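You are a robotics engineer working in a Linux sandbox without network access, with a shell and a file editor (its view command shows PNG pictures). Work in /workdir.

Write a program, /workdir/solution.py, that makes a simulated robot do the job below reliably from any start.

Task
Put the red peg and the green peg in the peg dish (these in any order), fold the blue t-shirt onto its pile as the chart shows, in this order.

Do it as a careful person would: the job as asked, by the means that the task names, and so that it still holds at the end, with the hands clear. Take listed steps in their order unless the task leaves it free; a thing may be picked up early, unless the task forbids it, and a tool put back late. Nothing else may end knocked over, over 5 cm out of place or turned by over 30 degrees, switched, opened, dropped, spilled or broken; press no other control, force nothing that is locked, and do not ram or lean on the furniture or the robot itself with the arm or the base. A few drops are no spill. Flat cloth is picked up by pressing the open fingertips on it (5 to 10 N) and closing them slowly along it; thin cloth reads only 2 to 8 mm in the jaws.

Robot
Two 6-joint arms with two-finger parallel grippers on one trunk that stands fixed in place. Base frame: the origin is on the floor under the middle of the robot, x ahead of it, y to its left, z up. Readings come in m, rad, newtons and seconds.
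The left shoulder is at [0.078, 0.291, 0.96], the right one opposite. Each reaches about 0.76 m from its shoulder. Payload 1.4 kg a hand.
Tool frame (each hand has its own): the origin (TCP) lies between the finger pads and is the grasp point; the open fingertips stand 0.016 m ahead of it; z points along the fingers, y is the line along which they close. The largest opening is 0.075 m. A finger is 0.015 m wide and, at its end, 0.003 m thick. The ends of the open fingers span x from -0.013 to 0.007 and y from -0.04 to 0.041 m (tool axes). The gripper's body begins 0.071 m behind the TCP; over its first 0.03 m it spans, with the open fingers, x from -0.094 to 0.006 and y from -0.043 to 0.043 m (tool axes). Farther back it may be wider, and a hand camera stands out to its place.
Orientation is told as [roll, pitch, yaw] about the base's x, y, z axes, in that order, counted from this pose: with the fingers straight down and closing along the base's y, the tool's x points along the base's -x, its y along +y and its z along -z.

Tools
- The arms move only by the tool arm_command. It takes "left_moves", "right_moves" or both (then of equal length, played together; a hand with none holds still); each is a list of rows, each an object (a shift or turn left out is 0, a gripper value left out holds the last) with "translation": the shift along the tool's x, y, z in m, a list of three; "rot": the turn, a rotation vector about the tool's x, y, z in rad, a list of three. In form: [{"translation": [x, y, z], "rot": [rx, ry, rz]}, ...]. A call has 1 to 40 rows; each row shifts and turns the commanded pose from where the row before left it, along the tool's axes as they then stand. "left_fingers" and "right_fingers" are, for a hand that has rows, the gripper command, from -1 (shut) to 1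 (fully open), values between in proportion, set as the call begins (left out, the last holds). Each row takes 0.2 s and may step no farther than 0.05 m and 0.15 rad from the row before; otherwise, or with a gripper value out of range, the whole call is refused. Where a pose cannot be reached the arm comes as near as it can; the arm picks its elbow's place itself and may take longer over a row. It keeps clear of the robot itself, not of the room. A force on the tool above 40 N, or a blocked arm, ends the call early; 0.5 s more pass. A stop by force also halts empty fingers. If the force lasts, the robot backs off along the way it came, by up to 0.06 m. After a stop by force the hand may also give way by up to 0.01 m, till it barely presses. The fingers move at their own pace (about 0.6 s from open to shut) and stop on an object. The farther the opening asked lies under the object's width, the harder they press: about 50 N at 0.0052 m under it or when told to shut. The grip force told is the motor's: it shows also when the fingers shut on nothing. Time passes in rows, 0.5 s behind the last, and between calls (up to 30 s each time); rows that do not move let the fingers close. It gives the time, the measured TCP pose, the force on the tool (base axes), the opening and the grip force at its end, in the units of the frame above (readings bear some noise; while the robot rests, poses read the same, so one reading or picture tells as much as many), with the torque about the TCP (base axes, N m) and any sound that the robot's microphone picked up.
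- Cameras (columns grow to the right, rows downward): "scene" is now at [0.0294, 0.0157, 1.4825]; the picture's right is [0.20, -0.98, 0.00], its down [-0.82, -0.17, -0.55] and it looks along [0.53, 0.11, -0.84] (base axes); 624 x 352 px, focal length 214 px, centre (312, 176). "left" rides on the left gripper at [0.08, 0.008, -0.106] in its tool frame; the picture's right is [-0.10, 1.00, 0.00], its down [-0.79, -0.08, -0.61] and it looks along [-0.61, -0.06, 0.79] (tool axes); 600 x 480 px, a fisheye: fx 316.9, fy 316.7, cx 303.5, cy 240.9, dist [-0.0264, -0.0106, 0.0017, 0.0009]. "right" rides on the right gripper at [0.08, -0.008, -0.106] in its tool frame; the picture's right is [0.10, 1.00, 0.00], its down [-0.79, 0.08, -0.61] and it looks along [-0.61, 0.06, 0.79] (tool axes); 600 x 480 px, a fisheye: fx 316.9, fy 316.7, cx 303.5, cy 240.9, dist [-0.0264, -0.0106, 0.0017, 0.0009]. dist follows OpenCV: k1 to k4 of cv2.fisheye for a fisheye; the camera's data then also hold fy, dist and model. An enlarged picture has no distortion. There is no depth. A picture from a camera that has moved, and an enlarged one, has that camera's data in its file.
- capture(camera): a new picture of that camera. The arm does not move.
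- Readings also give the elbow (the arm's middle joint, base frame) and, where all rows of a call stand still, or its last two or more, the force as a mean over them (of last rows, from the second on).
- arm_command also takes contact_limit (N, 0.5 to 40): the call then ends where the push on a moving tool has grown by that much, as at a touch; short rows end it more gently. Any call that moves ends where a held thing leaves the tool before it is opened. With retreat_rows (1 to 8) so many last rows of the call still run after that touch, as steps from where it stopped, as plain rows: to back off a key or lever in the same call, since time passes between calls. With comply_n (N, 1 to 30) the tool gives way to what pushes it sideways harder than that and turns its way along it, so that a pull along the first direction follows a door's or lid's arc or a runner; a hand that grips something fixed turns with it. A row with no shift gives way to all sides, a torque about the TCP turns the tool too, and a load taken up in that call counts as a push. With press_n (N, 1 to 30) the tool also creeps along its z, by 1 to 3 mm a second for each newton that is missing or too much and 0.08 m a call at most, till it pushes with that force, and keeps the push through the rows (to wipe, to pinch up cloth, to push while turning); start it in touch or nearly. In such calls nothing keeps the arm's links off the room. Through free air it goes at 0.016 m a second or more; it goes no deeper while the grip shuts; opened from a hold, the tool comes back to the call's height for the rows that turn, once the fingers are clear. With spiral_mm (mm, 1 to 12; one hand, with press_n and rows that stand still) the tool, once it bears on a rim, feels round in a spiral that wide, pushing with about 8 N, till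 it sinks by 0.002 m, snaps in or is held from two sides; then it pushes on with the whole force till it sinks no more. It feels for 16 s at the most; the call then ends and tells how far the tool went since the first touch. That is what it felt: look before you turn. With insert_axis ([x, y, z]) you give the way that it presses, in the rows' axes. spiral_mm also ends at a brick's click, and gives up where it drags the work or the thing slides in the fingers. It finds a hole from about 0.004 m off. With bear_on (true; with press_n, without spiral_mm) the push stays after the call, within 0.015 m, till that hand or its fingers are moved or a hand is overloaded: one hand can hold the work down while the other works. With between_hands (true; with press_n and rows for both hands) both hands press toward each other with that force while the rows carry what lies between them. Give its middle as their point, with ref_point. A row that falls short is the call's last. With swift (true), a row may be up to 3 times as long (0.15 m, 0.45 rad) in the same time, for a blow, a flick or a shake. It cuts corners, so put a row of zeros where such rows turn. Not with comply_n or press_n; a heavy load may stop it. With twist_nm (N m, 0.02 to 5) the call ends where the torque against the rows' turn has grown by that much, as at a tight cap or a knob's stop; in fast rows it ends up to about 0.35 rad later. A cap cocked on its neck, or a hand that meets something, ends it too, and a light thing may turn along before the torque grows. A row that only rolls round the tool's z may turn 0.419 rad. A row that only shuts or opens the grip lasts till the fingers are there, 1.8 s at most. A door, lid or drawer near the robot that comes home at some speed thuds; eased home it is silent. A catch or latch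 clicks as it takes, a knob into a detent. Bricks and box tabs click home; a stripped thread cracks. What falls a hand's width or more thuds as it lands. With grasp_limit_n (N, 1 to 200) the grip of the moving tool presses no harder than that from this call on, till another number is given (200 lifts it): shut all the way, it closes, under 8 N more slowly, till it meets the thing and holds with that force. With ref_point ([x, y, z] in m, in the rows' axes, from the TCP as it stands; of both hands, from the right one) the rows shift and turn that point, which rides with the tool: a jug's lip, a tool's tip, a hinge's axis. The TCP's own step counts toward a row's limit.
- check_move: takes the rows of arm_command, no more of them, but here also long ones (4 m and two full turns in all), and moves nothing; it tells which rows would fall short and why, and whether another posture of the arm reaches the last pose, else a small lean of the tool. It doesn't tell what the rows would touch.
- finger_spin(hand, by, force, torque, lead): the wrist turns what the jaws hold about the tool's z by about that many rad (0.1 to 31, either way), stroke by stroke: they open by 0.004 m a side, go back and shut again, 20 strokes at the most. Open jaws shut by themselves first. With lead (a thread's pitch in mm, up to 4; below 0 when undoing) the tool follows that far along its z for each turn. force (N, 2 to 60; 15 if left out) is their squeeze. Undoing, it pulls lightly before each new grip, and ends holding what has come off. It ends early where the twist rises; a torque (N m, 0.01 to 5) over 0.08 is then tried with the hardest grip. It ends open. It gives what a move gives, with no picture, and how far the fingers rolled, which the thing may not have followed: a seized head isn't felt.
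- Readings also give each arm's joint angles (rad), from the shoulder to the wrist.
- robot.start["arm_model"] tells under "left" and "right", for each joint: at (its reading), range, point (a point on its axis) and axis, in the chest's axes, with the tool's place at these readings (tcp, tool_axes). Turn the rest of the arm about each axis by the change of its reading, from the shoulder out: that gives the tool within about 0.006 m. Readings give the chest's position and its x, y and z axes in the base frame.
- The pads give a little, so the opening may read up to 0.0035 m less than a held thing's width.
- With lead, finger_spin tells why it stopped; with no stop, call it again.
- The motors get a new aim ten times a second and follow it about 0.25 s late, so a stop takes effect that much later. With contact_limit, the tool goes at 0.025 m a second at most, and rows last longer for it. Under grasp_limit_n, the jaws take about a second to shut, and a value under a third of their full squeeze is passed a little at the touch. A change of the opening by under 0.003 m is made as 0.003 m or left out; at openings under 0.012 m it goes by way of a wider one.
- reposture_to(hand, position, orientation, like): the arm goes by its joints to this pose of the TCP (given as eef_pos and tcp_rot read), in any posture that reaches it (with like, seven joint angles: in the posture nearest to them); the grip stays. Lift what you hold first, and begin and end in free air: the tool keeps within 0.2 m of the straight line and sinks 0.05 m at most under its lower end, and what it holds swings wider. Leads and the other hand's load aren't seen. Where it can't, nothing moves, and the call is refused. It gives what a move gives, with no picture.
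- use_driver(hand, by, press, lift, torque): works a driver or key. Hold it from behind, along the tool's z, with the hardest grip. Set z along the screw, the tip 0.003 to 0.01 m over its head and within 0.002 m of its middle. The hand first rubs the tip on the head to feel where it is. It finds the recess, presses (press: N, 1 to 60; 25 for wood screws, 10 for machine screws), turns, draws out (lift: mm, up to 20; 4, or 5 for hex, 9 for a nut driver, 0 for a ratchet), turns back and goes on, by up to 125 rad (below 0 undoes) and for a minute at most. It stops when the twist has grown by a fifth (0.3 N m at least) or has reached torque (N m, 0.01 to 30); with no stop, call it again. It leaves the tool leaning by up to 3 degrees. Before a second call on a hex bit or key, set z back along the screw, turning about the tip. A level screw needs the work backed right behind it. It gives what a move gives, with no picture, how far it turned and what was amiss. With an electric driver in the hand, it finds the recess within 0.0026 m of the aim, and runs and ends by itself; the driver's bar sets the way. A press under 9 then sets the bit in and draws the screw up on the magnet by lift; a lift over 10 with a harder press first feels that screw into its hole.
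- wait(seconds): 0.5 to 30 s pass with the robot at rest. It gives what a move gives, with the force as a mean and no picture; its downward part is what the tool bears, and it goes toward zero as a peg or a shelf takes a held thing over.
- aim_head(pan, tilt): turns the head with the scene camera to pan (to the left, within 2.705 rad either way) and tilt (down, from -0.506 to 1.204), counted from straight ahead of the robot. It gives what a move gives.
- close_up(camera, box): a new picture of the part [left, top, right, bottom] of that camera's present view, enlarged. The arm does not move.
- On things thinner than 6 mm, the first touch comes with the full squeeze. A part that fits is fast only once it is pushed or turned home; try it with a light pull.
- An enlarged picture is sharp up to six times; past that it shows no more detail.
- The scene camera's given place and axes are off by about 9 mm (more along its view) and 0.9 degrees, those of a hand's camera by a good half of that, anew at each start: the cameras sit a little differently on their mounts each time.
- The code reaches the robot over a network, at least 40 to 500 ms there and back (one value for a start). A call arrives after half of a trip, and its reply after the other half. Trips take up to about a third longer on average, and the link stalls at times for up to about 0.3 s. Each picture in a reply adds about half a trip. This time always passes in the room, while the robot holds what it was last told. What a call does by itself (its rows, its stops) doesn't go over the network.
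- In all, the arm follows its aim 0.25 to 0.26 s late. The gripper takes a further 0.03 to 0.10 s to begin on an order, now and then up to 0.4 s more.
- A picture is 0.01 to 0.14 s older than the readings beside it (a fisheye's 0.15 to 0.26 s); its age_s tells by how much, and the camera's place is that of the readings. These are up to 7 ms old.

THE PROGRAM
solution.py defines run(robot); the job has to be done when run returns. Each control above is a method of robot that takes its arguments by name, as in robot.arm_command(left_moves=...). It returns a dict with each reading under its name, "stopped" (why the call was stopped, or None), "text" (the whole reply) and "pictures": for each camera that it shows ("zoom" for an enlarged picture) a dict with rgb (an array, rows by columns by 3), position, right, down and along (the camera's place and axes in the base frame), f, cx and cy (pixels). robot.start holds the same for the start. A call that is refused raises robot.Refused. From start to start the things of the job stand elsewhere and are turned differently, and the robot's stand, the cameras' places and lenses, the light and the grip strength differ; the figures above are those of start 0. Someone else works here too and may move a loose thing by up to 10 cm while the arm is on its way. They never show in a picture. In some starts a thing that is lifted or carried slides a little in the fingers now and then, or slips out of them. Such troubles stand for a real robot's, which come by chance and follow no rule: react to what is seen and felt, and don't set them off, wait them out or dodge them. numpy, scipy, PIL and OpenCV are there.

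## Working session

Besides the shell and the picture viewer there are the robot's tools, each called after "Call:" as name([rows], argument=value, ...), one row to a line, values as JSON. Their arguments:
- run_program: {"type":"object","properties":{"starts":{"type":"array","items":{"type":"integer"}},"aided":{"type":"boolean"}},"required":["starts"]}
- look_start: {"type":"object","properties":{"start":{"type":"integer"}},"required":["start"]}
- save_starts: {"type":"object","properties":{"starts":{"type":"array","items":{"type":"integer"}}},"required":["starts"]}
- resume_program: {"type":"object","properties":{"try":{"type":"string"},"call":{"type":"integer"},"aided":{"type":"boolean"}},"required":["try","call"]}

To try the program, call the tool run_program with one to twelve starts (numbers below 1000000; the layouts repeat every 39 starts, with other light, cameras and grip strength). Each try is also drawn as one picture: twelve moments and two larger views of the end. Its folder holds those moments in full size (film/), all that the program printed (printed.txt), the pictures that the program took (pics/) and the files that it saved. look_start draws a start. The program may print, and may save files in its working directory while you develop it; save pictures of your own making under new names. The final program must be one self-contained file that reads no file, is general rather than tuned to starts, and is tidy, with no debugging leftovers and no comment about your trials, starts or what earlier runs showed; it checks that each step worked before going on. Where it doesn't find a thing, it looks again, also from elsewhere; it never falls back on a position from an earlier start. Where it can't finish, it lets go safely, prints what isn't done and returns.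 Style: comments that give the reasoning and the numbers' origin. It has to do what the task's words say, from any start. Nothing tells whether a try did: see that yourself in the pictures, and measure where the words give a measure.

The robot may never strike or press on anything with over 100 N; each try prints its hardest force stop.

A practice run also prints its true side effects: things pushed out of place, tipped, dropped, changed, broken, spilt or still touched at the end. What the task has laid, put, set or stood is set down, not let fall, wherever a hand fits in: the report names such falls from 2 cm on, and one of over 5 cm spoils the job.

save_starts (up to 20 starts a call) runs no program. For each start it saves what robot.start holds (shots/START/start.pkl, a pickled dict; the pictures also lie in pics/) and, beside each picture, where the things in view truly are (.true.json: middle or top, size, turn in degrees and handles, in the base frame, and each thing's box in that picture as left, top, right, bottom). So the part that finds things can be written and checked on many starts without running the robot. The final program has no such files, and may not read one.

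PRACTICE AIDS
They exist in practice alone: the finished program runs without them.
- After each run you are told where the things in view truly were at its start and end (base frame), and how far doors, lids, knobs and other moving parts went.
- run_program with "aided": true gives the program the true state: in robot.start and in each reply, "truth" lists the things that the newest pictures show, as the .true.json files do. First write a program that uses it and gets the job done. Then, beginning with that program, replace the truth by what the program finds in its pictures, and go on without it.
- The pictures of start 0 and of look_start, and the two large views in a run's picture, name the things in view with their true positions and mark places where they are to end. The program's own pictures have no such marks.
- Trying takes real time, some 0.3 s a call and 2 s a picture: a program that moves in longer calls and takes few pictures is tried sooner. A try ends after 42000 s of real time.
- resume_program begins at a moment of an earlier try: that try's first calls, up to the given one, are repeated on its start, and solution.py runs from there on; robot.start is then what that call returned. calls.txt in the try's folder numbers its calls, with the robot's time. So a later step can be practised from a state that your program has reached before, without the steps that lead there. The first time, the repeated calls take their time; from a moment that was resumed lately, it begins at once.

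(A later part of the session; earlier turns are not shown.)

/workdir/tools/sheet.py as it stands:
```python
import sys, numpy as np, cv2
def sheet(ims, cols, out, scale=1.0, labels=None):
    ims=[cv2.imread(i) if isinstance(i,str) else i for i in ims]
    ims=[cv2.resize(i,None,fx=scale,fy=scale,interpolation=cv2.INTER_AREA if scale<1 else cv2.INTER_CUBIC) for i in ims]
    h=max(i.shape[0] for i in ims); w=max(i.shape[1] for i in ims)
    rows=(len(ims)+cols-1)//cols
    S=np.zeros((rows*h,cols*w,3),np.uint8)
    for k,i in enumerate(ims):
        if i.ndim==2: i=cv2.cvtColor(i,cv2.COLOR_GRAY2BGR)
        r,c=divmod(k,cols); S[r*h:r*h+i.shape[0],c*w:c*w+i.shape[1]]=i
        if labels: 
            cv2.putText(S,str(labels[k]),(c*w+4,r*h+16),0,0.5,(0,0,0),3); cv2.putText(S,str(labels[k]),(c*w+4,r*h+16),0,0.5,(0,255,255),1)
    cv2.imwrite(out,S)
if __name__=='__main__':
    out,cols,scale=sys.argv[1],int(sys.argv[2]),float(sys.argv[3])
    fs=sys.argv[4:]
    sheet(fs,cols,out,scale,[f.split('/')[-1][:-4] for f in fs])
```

```bash
cd /workdir; cat sim/emu.py sim/draw.py; cat emu.sh build.sh rep.sh; ls runs; ls runs/015*/ runs/015*/pics | head -120
```

```text
# local stand-in for the robot: soft arms, pegs, cloth, simple pictures
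import numpy as np, cv2, json, os, sys, pickle, time
sys.path[:0] = ['/workdir/sim', '/workdir/tools']
from draw import *
import cloth, prog
from scipy.spatial.transform import Rotation as Rot
G = {}; prog.use(G, 'c'); forward, inverse, HANDS, DOWN, BOTH, STIFF = (G[k] for k in ('forward', 'inverse', 'HANDS', 'DOWN', 'BOTH', 'STIFFNESS'))
QLO = np.array([-2.583, -1.536, 0.035, -1.536, 0.035, -2.059]); QHI = np.array([3.019, 2.059, 3.054, 1.536, 3.107, 2.059])
def Rz(a): return Rot.from_euler('z', a).as_matrix()
LAYOUTS = pickle.load(open('/workdir/sim/layouts.pkl', 'rb')) if os.path.exists('/workdir/sim/layouts.pkl') else {}
class Emu:
    class Refused(Exception): pass
    def __init__(s, n, out=None, shirt='heap', live=True, **cp):
        s.L = L = pickle.loads(pickle.dumps(LAYOUTS[n % 39])); s.rg = rg = np.random.default_rng(n); s.out = out; s.n = 0; s.t = 0.0; s.live = live; s.awake = 0.0; s.wake = 0; s.notes = []
        s.st0 = pickle.load(open(f'/workdir/shots/{n % 39}/start.pkl', 'rb'))
        s.cmd = [(np.array(s.st0[h + '_eef_pos']), Rot.from_euler('xyz', s.st0[h + '_tcp_rot']).as_matrix() @ DOWN) for h in HANDS]
        s.qc = np.array([inverse(h, *s.cmd[h]) for h in BOTH]); s.q = s.qc.copy(); s.qf = s.qc.copy(); s.ql = s.qc.copy()
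        s.off = rg.normal(size=(2, 6)) * [0.005, 0.006, 0.008, 0.025, 0.025, 0.03]; s.sag = rg.normal(size=(2, 6, 6)) * 0.003
        s.lo = -np.array([5, 11, 18, 5, 9, 7]) * 1e-3 * rg.uniform(0.6, 1.3, (2, 6)); s.hi = np.array([4, 17, 7, 14, 6, 7]) * 1e-3 * rg.uniform(0.6, 1.3, (2, 6))
        s.w = np.full(2, 0.075); s.wc = s.w.copy(); s.F = np.zeros((2, 3)); s.hold = [None, None]; s.pan, s.tilt = s.st0['head pan, tilt']
        s.cerr = {c: (rg.normal(size=3) * (0.0055 if c == 'scene' else 0.003), Rot.from_rotvec(rg.normal(size=3) * (0.009 if c == 'scene' else 0.005)).as_matrix()) for c in ('scene', 'left', 'right')}
        s.pegs = [[np.r_[p[:2], 0.748], Rz(p[2])] for p in L['pegs']]
        s.cl = Cloth(**cp); s.setboxes(); c = L['heap']
        if isinstance(shirt, str):
            X = np.load('/workdir/sim/heap.npy'); s.cl.x[:, :3] = X @ Rz(c[2]).T + [c[0], c[1], 0]
        elif isinstance(shirt, tuple): s.cl.place(np.array(shirt[:2]), shirt[2], *shirt[3:]); s.cl.settle(0.2)
        s.start = s.reply(); s.start['pictures'] = {c: s.picture(c) for c in ('scene', 'left', 'right')}; s.start['truth'] = s.truth()
    def setboxes(s):
        L = s.L; a, d = L['front']; u = np.array([np.cos(a), np.sin(a), 0]); s.table = (u * (d + 0.39) + [0, 0, 0.72], (0.78, 1.7, 0.04), a)
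        s.pile = (np.r_[L['pile'][:2], 0.761], (0.189, 0.229, 0.042), L['pile'][2]); c = L['chart']; s.chart = (np.r_[np.array(c[:2]) + 0.05 * np.array([np.cos(c[2]), np.sin(c[2])]), 0.87], (0.02, 0.42, 0.26), c[2])
        s.cl.boxes([s.table, s.pile, (np.r_[L['dish'][:2], 0.755], (0.13, 0.12, 0.03), L['dish'][2]), s.chart, ((-0.1, 0, 0.885), (0.514, 0.82, 0.02), 0)])
    def true(s, q=None):
        q = s.q if q is None else q; return forward(BOTH, q + s.off + np.einsum('hij,hj->hi', s.sag, q - [0, .6, 1.6, .7, 1.57, 0]))
    def truth(s):
        X = s.cl.x[:, :3].astype(float)
        return [dict(name='blue t-shirt', centre=X.mean(0).round(3).tolist(), top_z=round(X[:, 2].max(), 3), own_corners=[X[KEY[k]].round(3).tolist() for k in ('H1', 'H2', 'S2', 'S1')], neck=((X[KEY['N1']] + X[KEY['N2']]) / 2).round(3).tolist())]
    def reply(s, stopped=None):
        p, R, _ = forward(BOTH, s.q); r = dict(t=round(s.t, 1), stopped=stopped, text=stopped or '', pictures={}); s.n += 1
        for h, k in enumerate(HANDS):
            r[k + '_eef_pos'] = p[h].round(4).tolist(); r[k + '_tcp_rot'] = Rot.from_matrix(R[h] @ DOWN.T).as_euler('xyz').round(3).tolist()
            r[k + '_contact_force'] = (s.F[h] + s.rg.normal(size=3) * 1.5).round(1).tolist(); r[k + '_gripper_width'] = round(float(s.w[h]), 4)
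        return r
    def inside(s, box, p, m=0.0): return np.all(abs(Rz(box[2]).T @ (p - box[0]))[:2] < np.array(box[1][:2]) / 2 + m)
    def floor(s, p): return 0.782 if s.inside(s.pile, p) else 0.74 if s.inside(s.table, p) else 0.0
    def say(s, m):
        if not s.notes or s.notes[-1][1] != m: s.notes.append((round(s.t, 1), m))
    def tick(s):
        dt = 0.05; s.t += dt; old = s.true(); s.ql += (s.qc - s.ql) * 0.3; s.qf = np.clip(s.qf, s.ql - s.hi, s.ql - s.lo); q = s.qf.copy(); s.F[:] = 0
        p, R, B = s.true(q); tip = p + 0.016 * R[..., 2]
        for h in BOTH:
            pen = s.floor(tip[h]) + 0.001 + 0.007 * abs(R[h, 2, 0]) - tip[h, 2]
            if pen > 0:
                z = forward(h, q[h] + 1e-4 * np.vstack([np.zeros(6), np.eye(6)]))[0][:, 2]; J = (z[1:] - z[0]) / 1e-4; f = pen / (J @ (J / STIFF)); q[h] += f * J / STIFF; s.F[h, 2] = f
                if s.floor(tip[h]) > 0.75 and f > 3: s.say('pressed on the pile')
            if B[h, 2:, 2].min() - 0.018 < 0.738: s.say('body on the table')
            for b in B[h, :3]:
                if s.inside(s.chart, b, 0.01) and b[2] < 1.0: s.say('hit the chart')
        s.q = q; p, R, B = s.true(); w0 = s.w.copy(); A = []
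        if G2['arm_gaps'](B[0], B[1]).min() < -0.004: s.say('arms meet')
        for h in BOTH:
            tip = p[h] + 0.016 * R[h, :, 2]; H = s.hold[h]
            if H is None and s.wc[h] < 0.005 and s.w[h] > 0.012: H = s.hold[h] = s.grab(h, p[h], R[h])
            s.w[h] += np.clip(max(s.wc[h], H['w'] if H else 0) - s.w[h], -0.125 * dt, 0.125 * dt)
            if H and s.wc[h] > 0.005 and s.w[h] > H['w'] + 0.004:
                if 'peg' in H:
                    g = s.pegs[H['peg']]; s.say(f'peg let go {1000 * (g[0][2] - 0.748):.0f} mm up'); g[0][2] = 0.75; g[1] = Rz(np.arctan2(g[1][1, 0], g[1][0, 0]))
                s.hold[h] = H = None
            if H and 'peg' in H: s.pegs[H['peg']] = [p[h] + R[h] @ H['p'], R[h] @ H['R']]
            if H and 'ai' in H:
                f = lambda w: np.clip((H['w0'] - w) / (H['w0'] - H['w']), 0, 1); loc = lambda k: H['a'] + (H['b'] - H['a']) * [k, k, np.sqrt(max(0, 1 - (1 - k) ** 2))]
                A.append((H['ai'], H['aw'], old[0][h] + loc(f(w0[h])) @ old[1][h].T, p[h] + loc(f(s.w[h])) @ R[h].T))
        if A: s.wake = 12
        if s.wake and s.live:
            s.awake += dt
            if A:
                ai, aw, a0, a1 = (np.concatenate([a[k] for a in A]) for k in range(4)); a0, a1 = v4(a0), v4(a1); ai = np.ascontiguousarray(ai.ravel(), 'i'); aw = v4(aw)
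                for k in range(5): s.cl.step(ai, aw, a0 + (a1 - a0) * np.float32(k / 5), a0 + (a1 - a0) * np.float32((k + 1) / 5))
            else: s.cl.settle(dt)
            s.wake -= 1 if s.cl.vmax < 0.05 else 0.3; s.wake = max(s.wake, 0)
            if len(A) == 2:
                uv = [UV[a[0]].mean((0, 1)) for a in A]; d = np.linalg.norm(p[0] + 0.012 * R[0, :, 2] - p[1] - 0.012 * R[1, :, 2]); over = d - (np.linalg.norm(uv[0] - uv[1]) - 0.02)
                if over > 0: u = (p[1] - p[0]) / d; s.F[0] += u * over * 250; s.F[1] -= u * over * 250
                if over > 0.05: s.say('overstretched')
        if s.out and s.wake and round(s.t * 20) % 20 == 0 and os.environ.get('FILM'): cv2.imwrite(f'{s.out}/film_{s.t:05.0f}.png', s.render(look(np.array([1.1, -0.5, 1.35]), (0.38, 0, 0.85), 480, 480, 360), 480, 360, chart=False)[..., ::-1])
    def grab(s, h, p, R):
        for k, (c, Q) in enumerate(s.pegs):
            d = R.T @ (c - p)
            u = R.T @ Q[:, 0]; e = d + u * np.clip(-(d - [0, 0, 0.008]) @ u, -0.03, 0.03)
            if abs(e[1]) < s.w[h] / 2 - 0.004 and abs(e[0]) < 0.01 and -0.02 < e[2] < 0.02:
                d[1] = 0; return dict(peg=k, p=d, R=R.T @ Q, w=0.016)
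        tip = p + 0.016 * R[:, 2]; w = s.w[h]; us = np.linspace(-0.5, 0.5, 9) * w
        if tip[2] > s.floor(tip) + 0.012: return None
        on = [u for u in us if s.cl.hits(tip + u * R[:, 1])]
        if len(on) < 3 or s.F[h, 2] < 1.5: s.say('pinch missed'); return None
        ai, aw, a, b, nl = [], [], [], [], []; span = on[-1] - on[0]
        for f in (-1, -0.45, 0.45, 1):
            for dx in (-0.004, 0.004):
                o = tip + ((on[0] + on[-1]) / 2 + f * span * 0.48) * R[:, 1] + dx * R[:, 0]; hit = s.cl.hits(o); nl.append(len(hit))
                for j, (t, wt, z) in enumerate(hit):
                    ai.append(T[t]); aw.append([*wt, 0.35]); a.append(R.T @ (np.r_[o[:2], z] - p)); b.append([dx, np.sign(f) * (j + 0.55) * s.cl.th, 0.016 - 0.003 - (1 - abs(f)) * span / 2])
        return dict(ai=np.array(ai), aw=np.array(aw), a=np.array(a), b=np.array(b), w0=w, w=min(0.0016 * np.mean(nl), 0.011))
    def arm_command(s, **kw):
        k = 3 if kw.get('swift') else 1; n = max(len(kw.get(h + '_moves', [])) for h in HANDS); assert 1 <= n <= 40; s.idle(0.2)
        for h, name in enumerate(HANDS):
            if name + '_fingers' in kw: assert -1 <= kw[name + '_fingers'] <= 1; s.wc[h] = (kw[name + '_fingers'] + 1) * 0.0375
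        for i in range(n):
            q0 = s.qc.copy(); q1 = q0.copy()
            for h, name in enumerate(HANDS):
                if name + '_moves' not in kw: continue
                r = kw[name + '_moves'][i]; assert np.linalg.norm(r['translation']) <= 0.05 * k and np.linalg.norm(r['rot']) <= 0.15 * k, r
                p, R = s.cmd[h]; s.cmd[h] = (p + R @ r['translation'], R @ Rot.from_rotvec(r['rot']).as_matrix()); q1[h] = np.clip(inverse(h, *s.cmd[h]), QLO, QHI)
                e = forward(h, q1[h])
                if np.linalg.norm(e[0] - s.cmd[h][0]) > 0.002 or abs(e[1] - s.cmd[h][1]).max() > 0.02: s.say('out of reach')
            for j in range(4): s.qc = q0 + (q1 - q0) * (j + 1) / 4; s.tick()
        s.idle(0.5)
        while n == 1 and any(abs(max(s.wc[h], s.hold[h]['w'] if s.hold[h] else 0) - s.w[h]) > 1e-4 for h in BOTH): s.tick()
        return s.reply()
    def idle(s, t):
        for _ in range(round(t * 20)): s.tick()
    def wait(s, seconds): s.idle(seconds); return s.reply()
    def aim_head(s, pan, tilt): s.pan, s.tilt = pan, tilt; s.idle(1); return s.reply()
    def reposture_to(s, hand, position, orientation, like=None):
        h = HANDS.index(hand); s.cmd[h] = (np.array(position), Rot.from_euler('xyz', orientation).as_matrix() @ DOWN); s.qc[h] = inverse(h, *s.cmd[h]); s.idle(2); return s.reply()
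    def render(s, c, W, H, chart=True):
        cv = Canvas(c, W, H); L = s.L; I = np.eye(3)
        cv.box(s.table[0], s.table[1], Rz(s.table[2]), (222, 190, 150), 0.04); cv.box(s.pile[0], s.pile[1], Rz(s.pile[2]), None, 0.02, 10)
        if chart:
            R = Rz(s.chart[2]) @ Rot.from_euler('y', 0.35).as_matrix(); cv.box(s.chart[0], (0.003, 0.42, 0.275), R, (400, 400, 400))
            for k in range(9): cv.box(s.chart[0] + R @ [-0.003, 0, 0.026 * (k - 4)], (0.002, 0.36, 0.003), R, (150, 150, 150))
        d = np.r_[L['dish'][:2], 0.742]; R = Rz(L['dish'][2]); Y = (215, 195, 35); cv.box(d, (0.13, 0.12, 0.004), R, Y)
        for g in (-1, 1): cv.box(d + R @ [0.063 * g, 0, 0.013], (0.004, 0.12, 0.03), R, Y); cv.box(d + R @ [0, 0.058 * g, 0.013], (0.13, 0.004, 0.03), R, Y)
        for (p, R), col in zip(s.pegs, [(170, 30, 25), (40, 130, 35)]): cv.box(p, (0.072, 0.017, 0.016), R, col)
        D = (42, 42, 44); cv.box(np.array([-0.1, 0, 0.885]), (0.514, 0.82, 0.02), I, D); P, RR, B = s.true()
        for h in BOTH:
            p, R = P[h], RR[h]; cv.box(p + R @ [-0.044, 0, -0.086], (0.1, 0.09, 0.03), R, D, 0.015); cv.box(p + R @ [-0.044, 0, -0.15], (0.06, 0.06, 0.1), R, D, 0.02)
            for g in (-1, 1):
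                y = s.w[h] / 2; V = np.array([[x, g * (y + dy), z] for z, xs, t in ((0.016, (-0.005, 0.005), 0.003), (-0.071, (-0.06, 0.005), 0.035)) for x in xs for dy in (0, t)])
                cv.add(p + V @ R.T, np.array([[0, 1, 3], [0, 3, 2], [0, 1, 5], [0, 5, 4], [2, 3, 7], [2, 7, 6], [0, 2, 6], [0, 6, 4], [1, 3, 7], [1, 7, 5]]), np.tile(D, (8, 1)))
            for a, b, col in ((G['WAIST'][h], B[h, -5], (235, 235, 235)), (B[h, -5], B[h, -1], (235, 235, 235)), (B[h, -1], B[h, 10], D)):
                u = (b - a) / np.linalg.norm(b - a); v = np.cross(u, [0.01, 0.02, 1]); v /= np.linalg.norm(v); cv.box((a + b) / 2, (np.linalg.norm(b - a) + 0.04, 0.07, 0.07), np.array([u, v, np.cross(u, v)]).T, col)
        cv.cloth(s.cl.x); return cv.image()
    def picture(s, cam, box=None):
        if cam == 'scene':
            a = np.array([np.cos(s.pan) * np.cos(s.tilt), np.sin(s.pan) * np.cos(s.tilt), -np.sin(s.tilt)]); r = np.array([np.sin(s.pan), -np.cos(s.pan), 0]); W, H = 624, 352
            c = dict(position=np.array([0.03, 0.0, 1.482]), along=a, right=r, down=np.cross(a, r), f=s.st0['pictures']['scene']['f'], cx=312., cy=176.); t = dict(c)
            if box is not None:
                k = min(W / (box[2] - box[0]), H / (box[3] - box[1])); c.update(f=c['f'] * k, cx=(c['cx'] - (box[0] + box[2]) / 2) * k + W / 2, cy=(c['cy'] - (box[1] + box[3]) / 2) * k + H / 2); t = dict(c)
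            t['position'] = c['position'] + s.cerr[cam][0]
            for k in ('along', 'right', 'down'): t[k] = s.cerr[cam][1] @ c[k]
        else:
            h = HANDS.index(cam); c0 = s.st0['pictures'][cam]; W, H = 600, 480; c = {k: v for k, v in c0.items() if k != 'rgb'}; t = dict(c)
            p0, R0 = np.array(s.st0[cam + '_eef_pos']), Rot.from_euler('xyz', s.st0[cam + '_tcp_rot']).as_matrix() @ DOWN
            for o, (p, R, _), e in ((c, forward(BOTH, s.q), (0, np.eye(3))), (t, s.true(), s.cerr[cam])):
                o['position'] = p[h] + R[h] @ (R0.T @ (c0['position'] - p0) + e[0])
                for k in ('along', 'right', 'down'): o[k] = R[h] @ e[1] @ R0.T @ c0[k]
        c['rgb'] = np.clip(cv2.GaussianBlur(s.render(t, W, H), (0, 0), 0.6) + s.rg.normal(size=(H, W, 3)) * 2, 0, 255).astype(np.uint8)
        if s.out: cv2.imwrite(f"{s.out}/{s.n:03d}_{cam if box is None else 'zoom'}.png", c['rgb'][..., ::-1])
        return c
    def capture(s, camera): s.idle(0.3); s.n += 1; r = dict(text='', stopped=None); r['pictures'] = {camera: s.picture(camera)}; r['truth'] = s.truth(); return r
    def close_up(s, camera, box): s.idle(0.3); s.n += 1; r = dict(text='', stopped=None); r['pictures'] = {'zoom': s.picture(camera, box)}; r['truth'] = s.truth(); return r
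G2 = {}; prog.use(G2, 'c')
if __name__ == '__main__':
    src = open(os.environ.get('SOL', '/workdir/solution.py')).read()
    for n in map(int, sys.argv[1:]):
        out = f'/tmp/emu/{n}'; os.system(f'rm -rf {out}; mkdir -p {out}'); os.chdir(out); t = time.time()
        e = Emu(n, out, **eval(os.environ.get('EMU', '{}'))); g = {'EMU': e}; exec(compile(src, 'solution.py', 'exec'), g); g['run'](e); e.idle(1); e.capture('scene')
        log = open('log.txt').read() if os.path.exists('log.txt') else ''
        print(n, f't={e.t:.0f} awake {e.awake:.0f} calls {e.n} real {time.time() - t:.0f}', e.notes, 'pegs', [int(1000 * np.linalg.norm(p[0][:2] - e.L['dish'][:2])) for p in e.pegs], log[log.index('Traceback'):][-int(os.environ.get('TB', 400)):] if 'Traceback' in log else '', flush=True)
import numpy as np, cv2, sys
sys.path.insert(0, '/workdir/src')
from cloth import *
import cloth
def proj(c, P):
    d = P - c['position']; x, y, z = d @ c['right'], d @ c['down'], d @ c['along']
    if c.get('model') == 'fisheye':
        r = np.hypot(x, y) + 1e-12; t = np.arctan2(r, z); k = c['dist']; td = t * (1 + k[0] * t**2 + k[1] * t**4 + k[2] * t**6 + k[3] * t**8)
        return v4(np.c_[c['cx'] + c['f'] * td * x / r, c['cy'] + c['fy'] * td * y / r, np.where(t < 1.5, np.linalg.norm(d, axis=1), -1)])
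    zz = np.maximum(z, 1e-3)
    return v4(np.c_[c['cx'] + c['f'] * x / zz, c['cy'] + c['f'] * y / zz, z])
def texture():
    t = np.zeros((2, 460, 500, 3), np.uint8); t[:] = (62, 112, 178); px = lambda x, y: (int(250 + x * 1000), int(y * 1000))
    cv2.circle(t[0], px(0, 0.33), 22, (235, 205, 70), -1)
    for a in np.arange(12) * np.pi / 6: cv2.line(t[0], px(.028 * np.cos(a), .33 + .028 * np.sin(a)), px(.04 * np.cos(a), .33 + .04 * np.sin(a)), (225, 200, 90), 2)
    for k in range(3):
        x = np.linspace(-.07, .07, 30); cv2.polylines(t[0], [np.array([px(u, .232 + .016 * k + .008 * np.sin(u * 50 + 2 * k)) for u in x])], False, (215, 215, 220), 5)
    for k, dip in enumerate((50, 18)):
        cv2.line(t[k], px(-.2, .016), px(.2, .016), (50, 92, 150), 2); cv2.ellipse(t[k], px(0, .43), (61, dip + 6), 0, 0, 360, (50, 92, 152), 13)
    return t
TEX = texture(); LIGHT = np.array([-0.3, 0.25, 0.92])
class Canvas:
    def __init__(s, c, W, H):
        s.c, s.W, s.H = c, W, H; s.z = np.full(W * H, 9, 'f'); s.o = np.zeros((W * H, 4), 'f'); s.id = np.zeros(W * H, 'i')
    def add(s, P, Tr, col, base=2): K.raster(len(Tr), np.ascontiguousarray(Tr, 'i'), proj(s.c, P), v4(col), s.W, s.H, s.z, s.o, s.id, base)
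    def cloth(s, X):
        X = X[:, :3].astype(float)
        for k in (0, 1):
            t = T[LAY == k]; n = np.cross(X[t[:, 1]] - X[t[:, 0]], X[t[:, 2]] - X[t[:, 0]]); N = np.zeros_like(X)
            for j in range(3): np.add.at(N, t[:, j], n)
            N /= np.linalg.norm(N, axis=1, keepdims=True) + 1e-12; N *= np.sign(np.sum(N * (s.c['position'] - X), 1))[:, None]
            s.add(X, t, np.c_[UV, 0.55 + 0.5 * np.clip(N @ LIGHT, -0.3, 1)], 10 + 2 * k)
    def box(s, c, size, R, col, step=0.03, base=2):
        for k in range(3):
            i, j = (k + 1) % 3, (k + 2) % 3; a, b = (np.linspace(-size[u] / 2, size[u] / 2, int(size[u] / step) + 2) for u in (i, j)); A, B = (g.ravel() for g in np.meshgrid(a, b, indexing='ij'))
            ix = np.arange(len(A)).reshape(len(a), len(b)); q = ix[:-1, :-1].ravel(); m = len(b); Tr = np.r_[np.c_[q, q + 1, q + m], np.c_[q + 1, q + m + 1, q + m]]
            for g in (-1, 1):
                o = c + R[:, k] * g * size[k] / 2
                if (s.c['position'] - o) @ R[:, k] * g <= 0: continue
                P = o + A[:, None] * R[:, i] + B[:, None] * R[:, j]; sh = 0.62 + 0.4 * max(LIGHT @ R[:, k] * g, -0.2)
                if base == 10: s.add(P, Tr, np.c_[-(P - c) @ R[:, 0], 0.32 + (P - c) @ R[:, 1], np.full(len(P), sh)], 10)
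                else: s.add(P, Tr, np.tile(np.array(col) * sh, (len(P), 1)))
    def image(s):
        o = s.o[:, :3].copy(); o[s.id == 0] = (150, 145, 130); m = s.id >= 10; u = s.o[m]
        o[m] = TEX[(s.id[m] - 10) // 2, np.clip(u[:, 1] * 1000, 0, 459).astype(int), np.clip(250 + u[:, 0] * 1000, 0, 499).astype(int)] * u[:, 2:3]
        z = s.z.reshape(s.H, s.W); r = s.c['f'] / 200; ao = np.clip((z - cv2.erode(z, np.ones((3, 3)))) * 60 - 0.15, 0, 1) ; ao = cv2.GaussianBlur(ao, (0, 0), max(0.7, r * 0.4))
        return np.clip(o.reshape(s.H, s.W, 3) * (1 - 0.8 * ao[..., None]), 0, 255).astype(np.uint8)
def look(pos, at, f, W, H):
    a = np.array(at, float) - pos; a /= np.linalg.norm(a); r = np.cross(a, [0.01, 0, 1.0]); r /= np.linalg.norm(r)
    return dict(position=np.array(pos, float), along=a, right=r, down=np.cross(a, r), f=f, cx=W / 2, cy=H / 2)
def quick(cl, pos=(0.03, 0, 1.48), at=(0.45, 0, 0.8), f=420, W=360, H=300):
    c = Canvas(look(pos, at, f, W, H), W, H)
    for k in range(len(cl.box) // 3):
        C, S, U = cl.box[3 * k:3 * k + 3, :3]; c.box(C.astype(float), np.minimum(2 * (S + 0.006), 1.5), np.array([U, [-U[1], U[0], 0], [0, 0, 1]]).T, (222, 186, 130) if k == 0 else (140, 150, 140), 0.1)
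    c.cloth(cl.x); return c.image()[..., ::-1]
#!/bin/bash
# two at a time
cd /workdir; export OMP_NUM_THREADS=1 OPENBLAS_NUM_THREADS=1; cp solution.py /tmp/sol_$$.py; export SOL=/tmp/sol_$$.py
printf '%s\n' "$@" | xargs -P2 -n1 python sim/emu.py 2>&1
#!/bin/bash
# development build: parts + dev aids + experiment
cd /workdir; cat p/[a-y]_*.py tools/dev.py ${1:-e.py} > solution.py
#!/bin/bash
# rep.sh dir... : sheet of zooms + key notes
cd /workdir; F=""; for d in "$@"; do [ -d $d/pics ] && F="$F $(ls $d/pics/*zoom.png)" || F="$F $(ls $d/*zoom.png)"; echo "== $d"; grep -h "spread:\|SLIP\|# box\|# stage\|DONE\|corners apart\|print share\|# hung" $d/log.txt | grep -v "note(" | sed 's/   # //' | tr '\n' '|' | cut -c1-${W:-1500}; echo; done
python tools/sheet.py view/a.png ${C:-6} ${S:-0.45} $F
003_start6
004_start6
005_start0
005_start12
005_start16
005_start17
005_start21
005_start22
005_start23
005_start29
005_start3
005_start33
005_start36
005_start8
006_start2
006_start25
006_start4
006_start5
006_start6
006_start8
007_start2
007_start25
007_start32
007_start38
007_start4
007_start5
008_start1
008_start10
008_start14
008_start15
008_start7
008_start9
009_start1
009_start10
009_start14
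009_start15
009_start7
009_start9
010_start11
010_start13
010_start18
010_start19
010_start2
010_start20
010_start24
010_start25
010_start26
010_start4
010_start5
010_start6
011_start20
011_start22
011_start27
011_start28
011_start30
011_start31
011_start32
011_start34
011_start35
011_start37
011_start38
011_start8
012_start13
012_start15
012_start19
012_start2
012_start20
012_start5
013_start2
014_start5
015_start19
runs/015_start19/:
calls.txt
film
film.png
log.txt
pics
printed.txt
solution.py

runs/015_start19/pics:
143_left.json
143_left.png
144_right.json
144_right.png
146_scene.json
146_scene.png
147_zoom.json
147_zoom.png
149_left.json
149_left.png
150_right.json
150_right.png
154_left.json
154_left.png
155_right.json
155_right.png
159_zoom.json
159_zoom.png
160_scene.json
160_scene.png
162_zoom.json
162_zoom.png
171_zoom.json
171_zoom.png
172_left.json
172_left.png
173_right.json
173_right.png
177_left.json
177_left.png
178_right.json
178_right.png
180_zoom.json
180_zoom.png
183_left.json
183_left.png
184_right.json
184_right.png
189_left.json
189_left.png
190_right.json
190_right.png
194_zoom.json
194_zoom.png
195_left.json
195_left.png
196_right.json
196_right.png
201_zoom.json
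201_zoom.png
205_left.json
205_left.png
206_right.json
206_right.png
214_left.json
214_left.png
215_right.json
215_right.png
218_left.json
218_left.png
219_right.json
219_right.png
```

```bash
cd /workdir; python tools/sheet.py view/a.png 3 1.0 runs/015_start19/pics/*zoom.png runs/012_start19/pics/130_zoom.png runs/012_start19/pics/136_zoom.png; ls start0/pics; ls pics | head
```

```text
000_left.json
000_left.png
000_right.json
000_right.png
000_scene.json
000_scene.png
```

View /workdir/view/a.png

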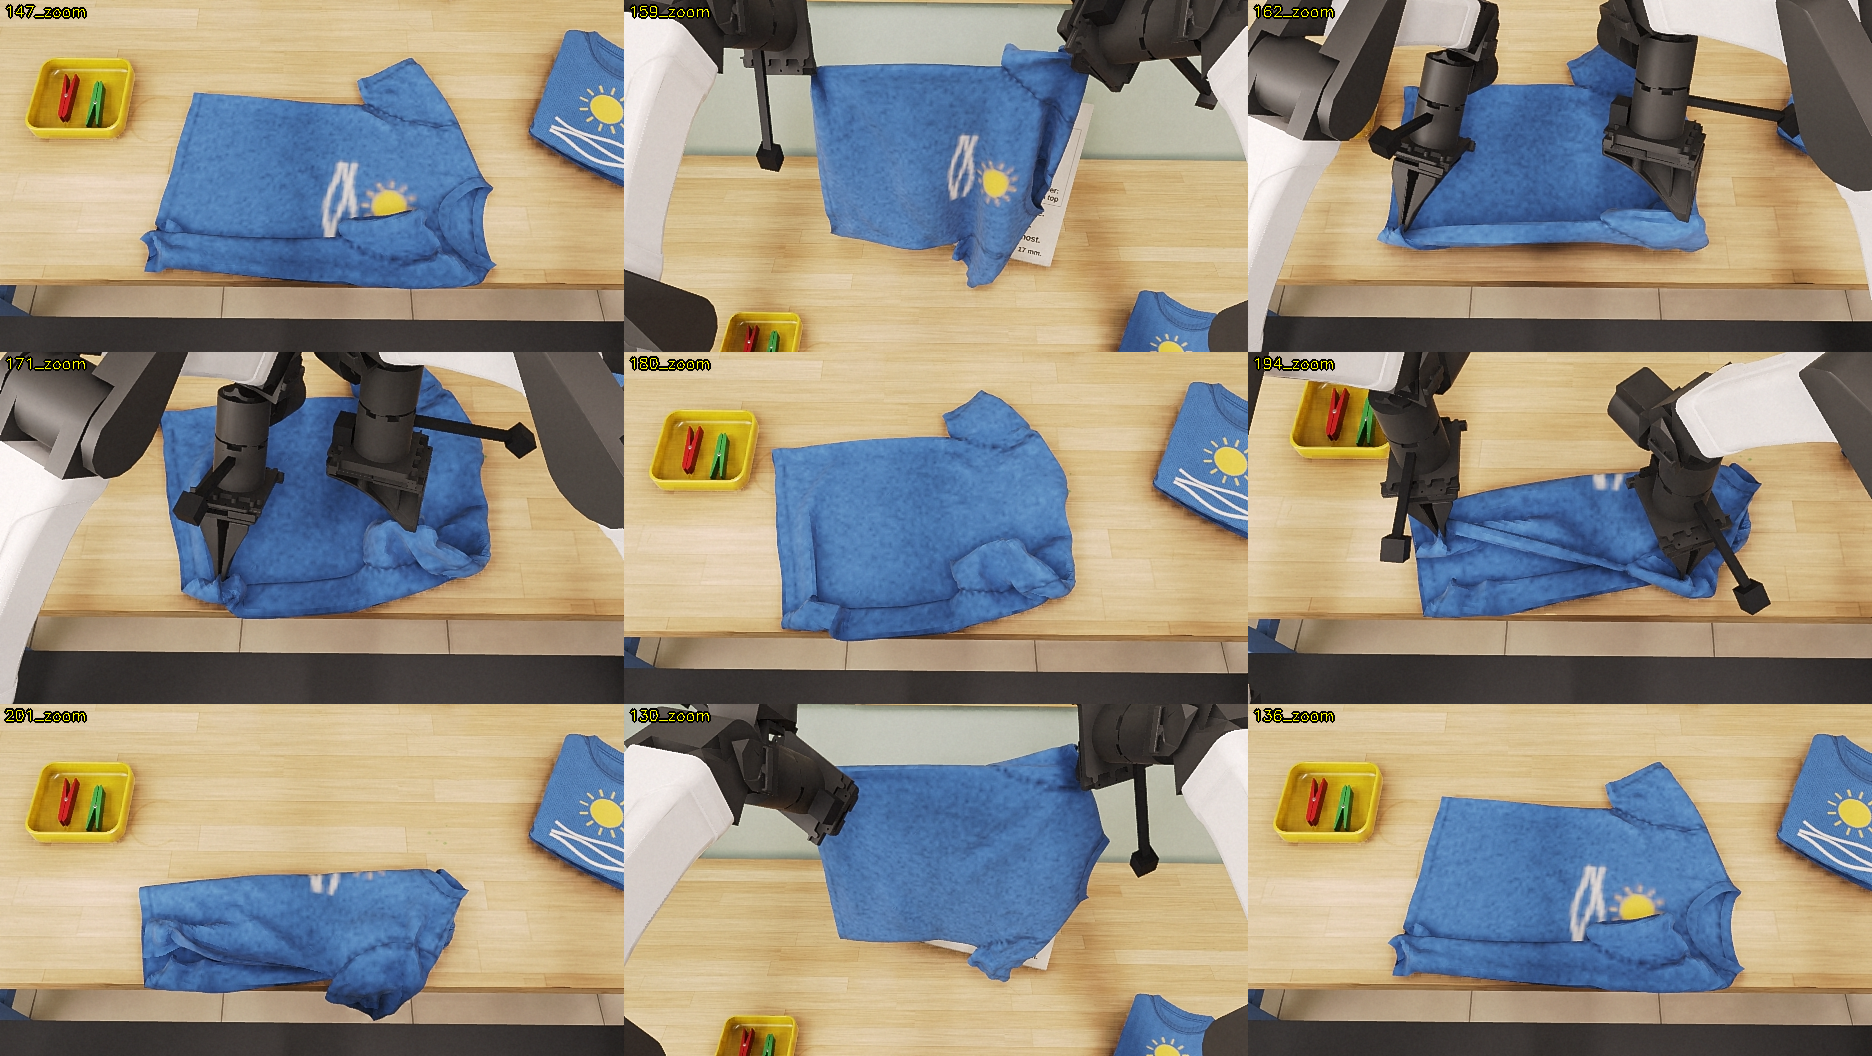

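View /workdir/start0/pics/000_scene.png

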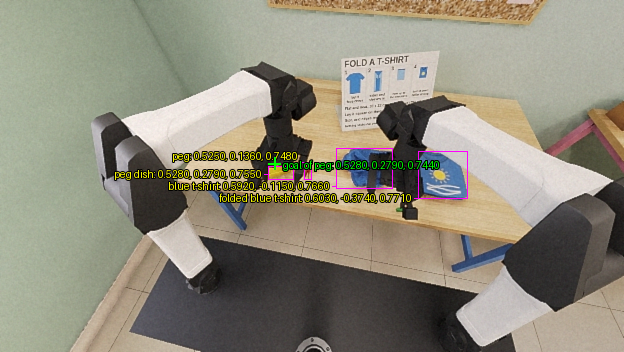

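```bash
cd /workdir; P=runs/015_start19/pics; python tools/sheet.py view/a.png 4 0.78 $P/149_left.png $P/154_left.png $P/172_left.png $P/177_left.png $P/183_left.png $P/189_left.png $P/195_left.png $P/205_left.png $P/150_right.png $P/155_right.png $P/214_left.png $P/218_left.png; cat runs/015_start19/calls.txt | sed -n 110,200p | cut -c1-110
```

```text
110 158.3 s arm_command
111 158.5 s close_up
112 161.7 s arm_command
113 163.0 s arm_command
114 164.2 s arm_command
115 167.3 s arm_command
116 167.6 s capture
117 167.9 s capture
118 169.3 s aim_head
119 169.5 s capture
120 170.4 s close_up
121 173.3 s arm_command
122 173.5 s capture
123 174.0 s capture
124 176.3 s arm_command
125 182.1 s arm_command
126 182.3 s capture
127 182.6 s capture
128 185.1 s arm_command
129 186.3 s arm_command
130 187.2 s arm_command
131 187.4 s close_up
132 187.8 s capture
133 190.7 s arm_command
134 190.9 s close_up
135 192.5 s arm_command
136 193.5 s reposture_to
137 194.4 s arm_command
138 195.3 s reposture_to
139 196.3 s reposture_to
140 197.4 s arm_command
141 198.5 s arm_command
142 198.8 s close_up
143 199.1 s capture
144 199.5 s capture
145 200.7 s arm_command
146 201.7 s arm_command
147 202.6 s reposture_to
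148 202.9 s capture
149 203.2 s capture
150 206.0 s arm_command
151 206.2 s close_up
152 209.0 s arm_command
153 209.2 s capture
154 209.7 s capture
155 212.4 s arm_command
156 213.6 s arm_command
157 214.5 s arm_command
158 216.6 s arm_command
159 216.8 s capture
160 217.2 s capture
161 220.6 s arm_command
162 221.9 s arm_command
163 222.1 s close_up
164 222.5 s capture
165 222.8 s capture
166 228.7 s arm_command
167 230.4 s arm_command
168 232.6 s arm_command
169 232.8 s close_up
170 235.8 s arm_command
171 236.8 s reposture_to
172 237.7 s reposture_to
173 237.9 s capture
174 238.3 s capture
175 239.5 s arm_command
176 240.5 s reposture_to
177 241.4 s reposture_to
178 243.0 s arm_command
179 244.4 s arm_command
180 245.7 s arm_command
181 246.0 s capture
182 246.3 s capture
183 247.6 s arm_command
184 248.7 s arm_command
185 249.0 s capture
186 249.3 s capture
187 252.1 s arm_command
```

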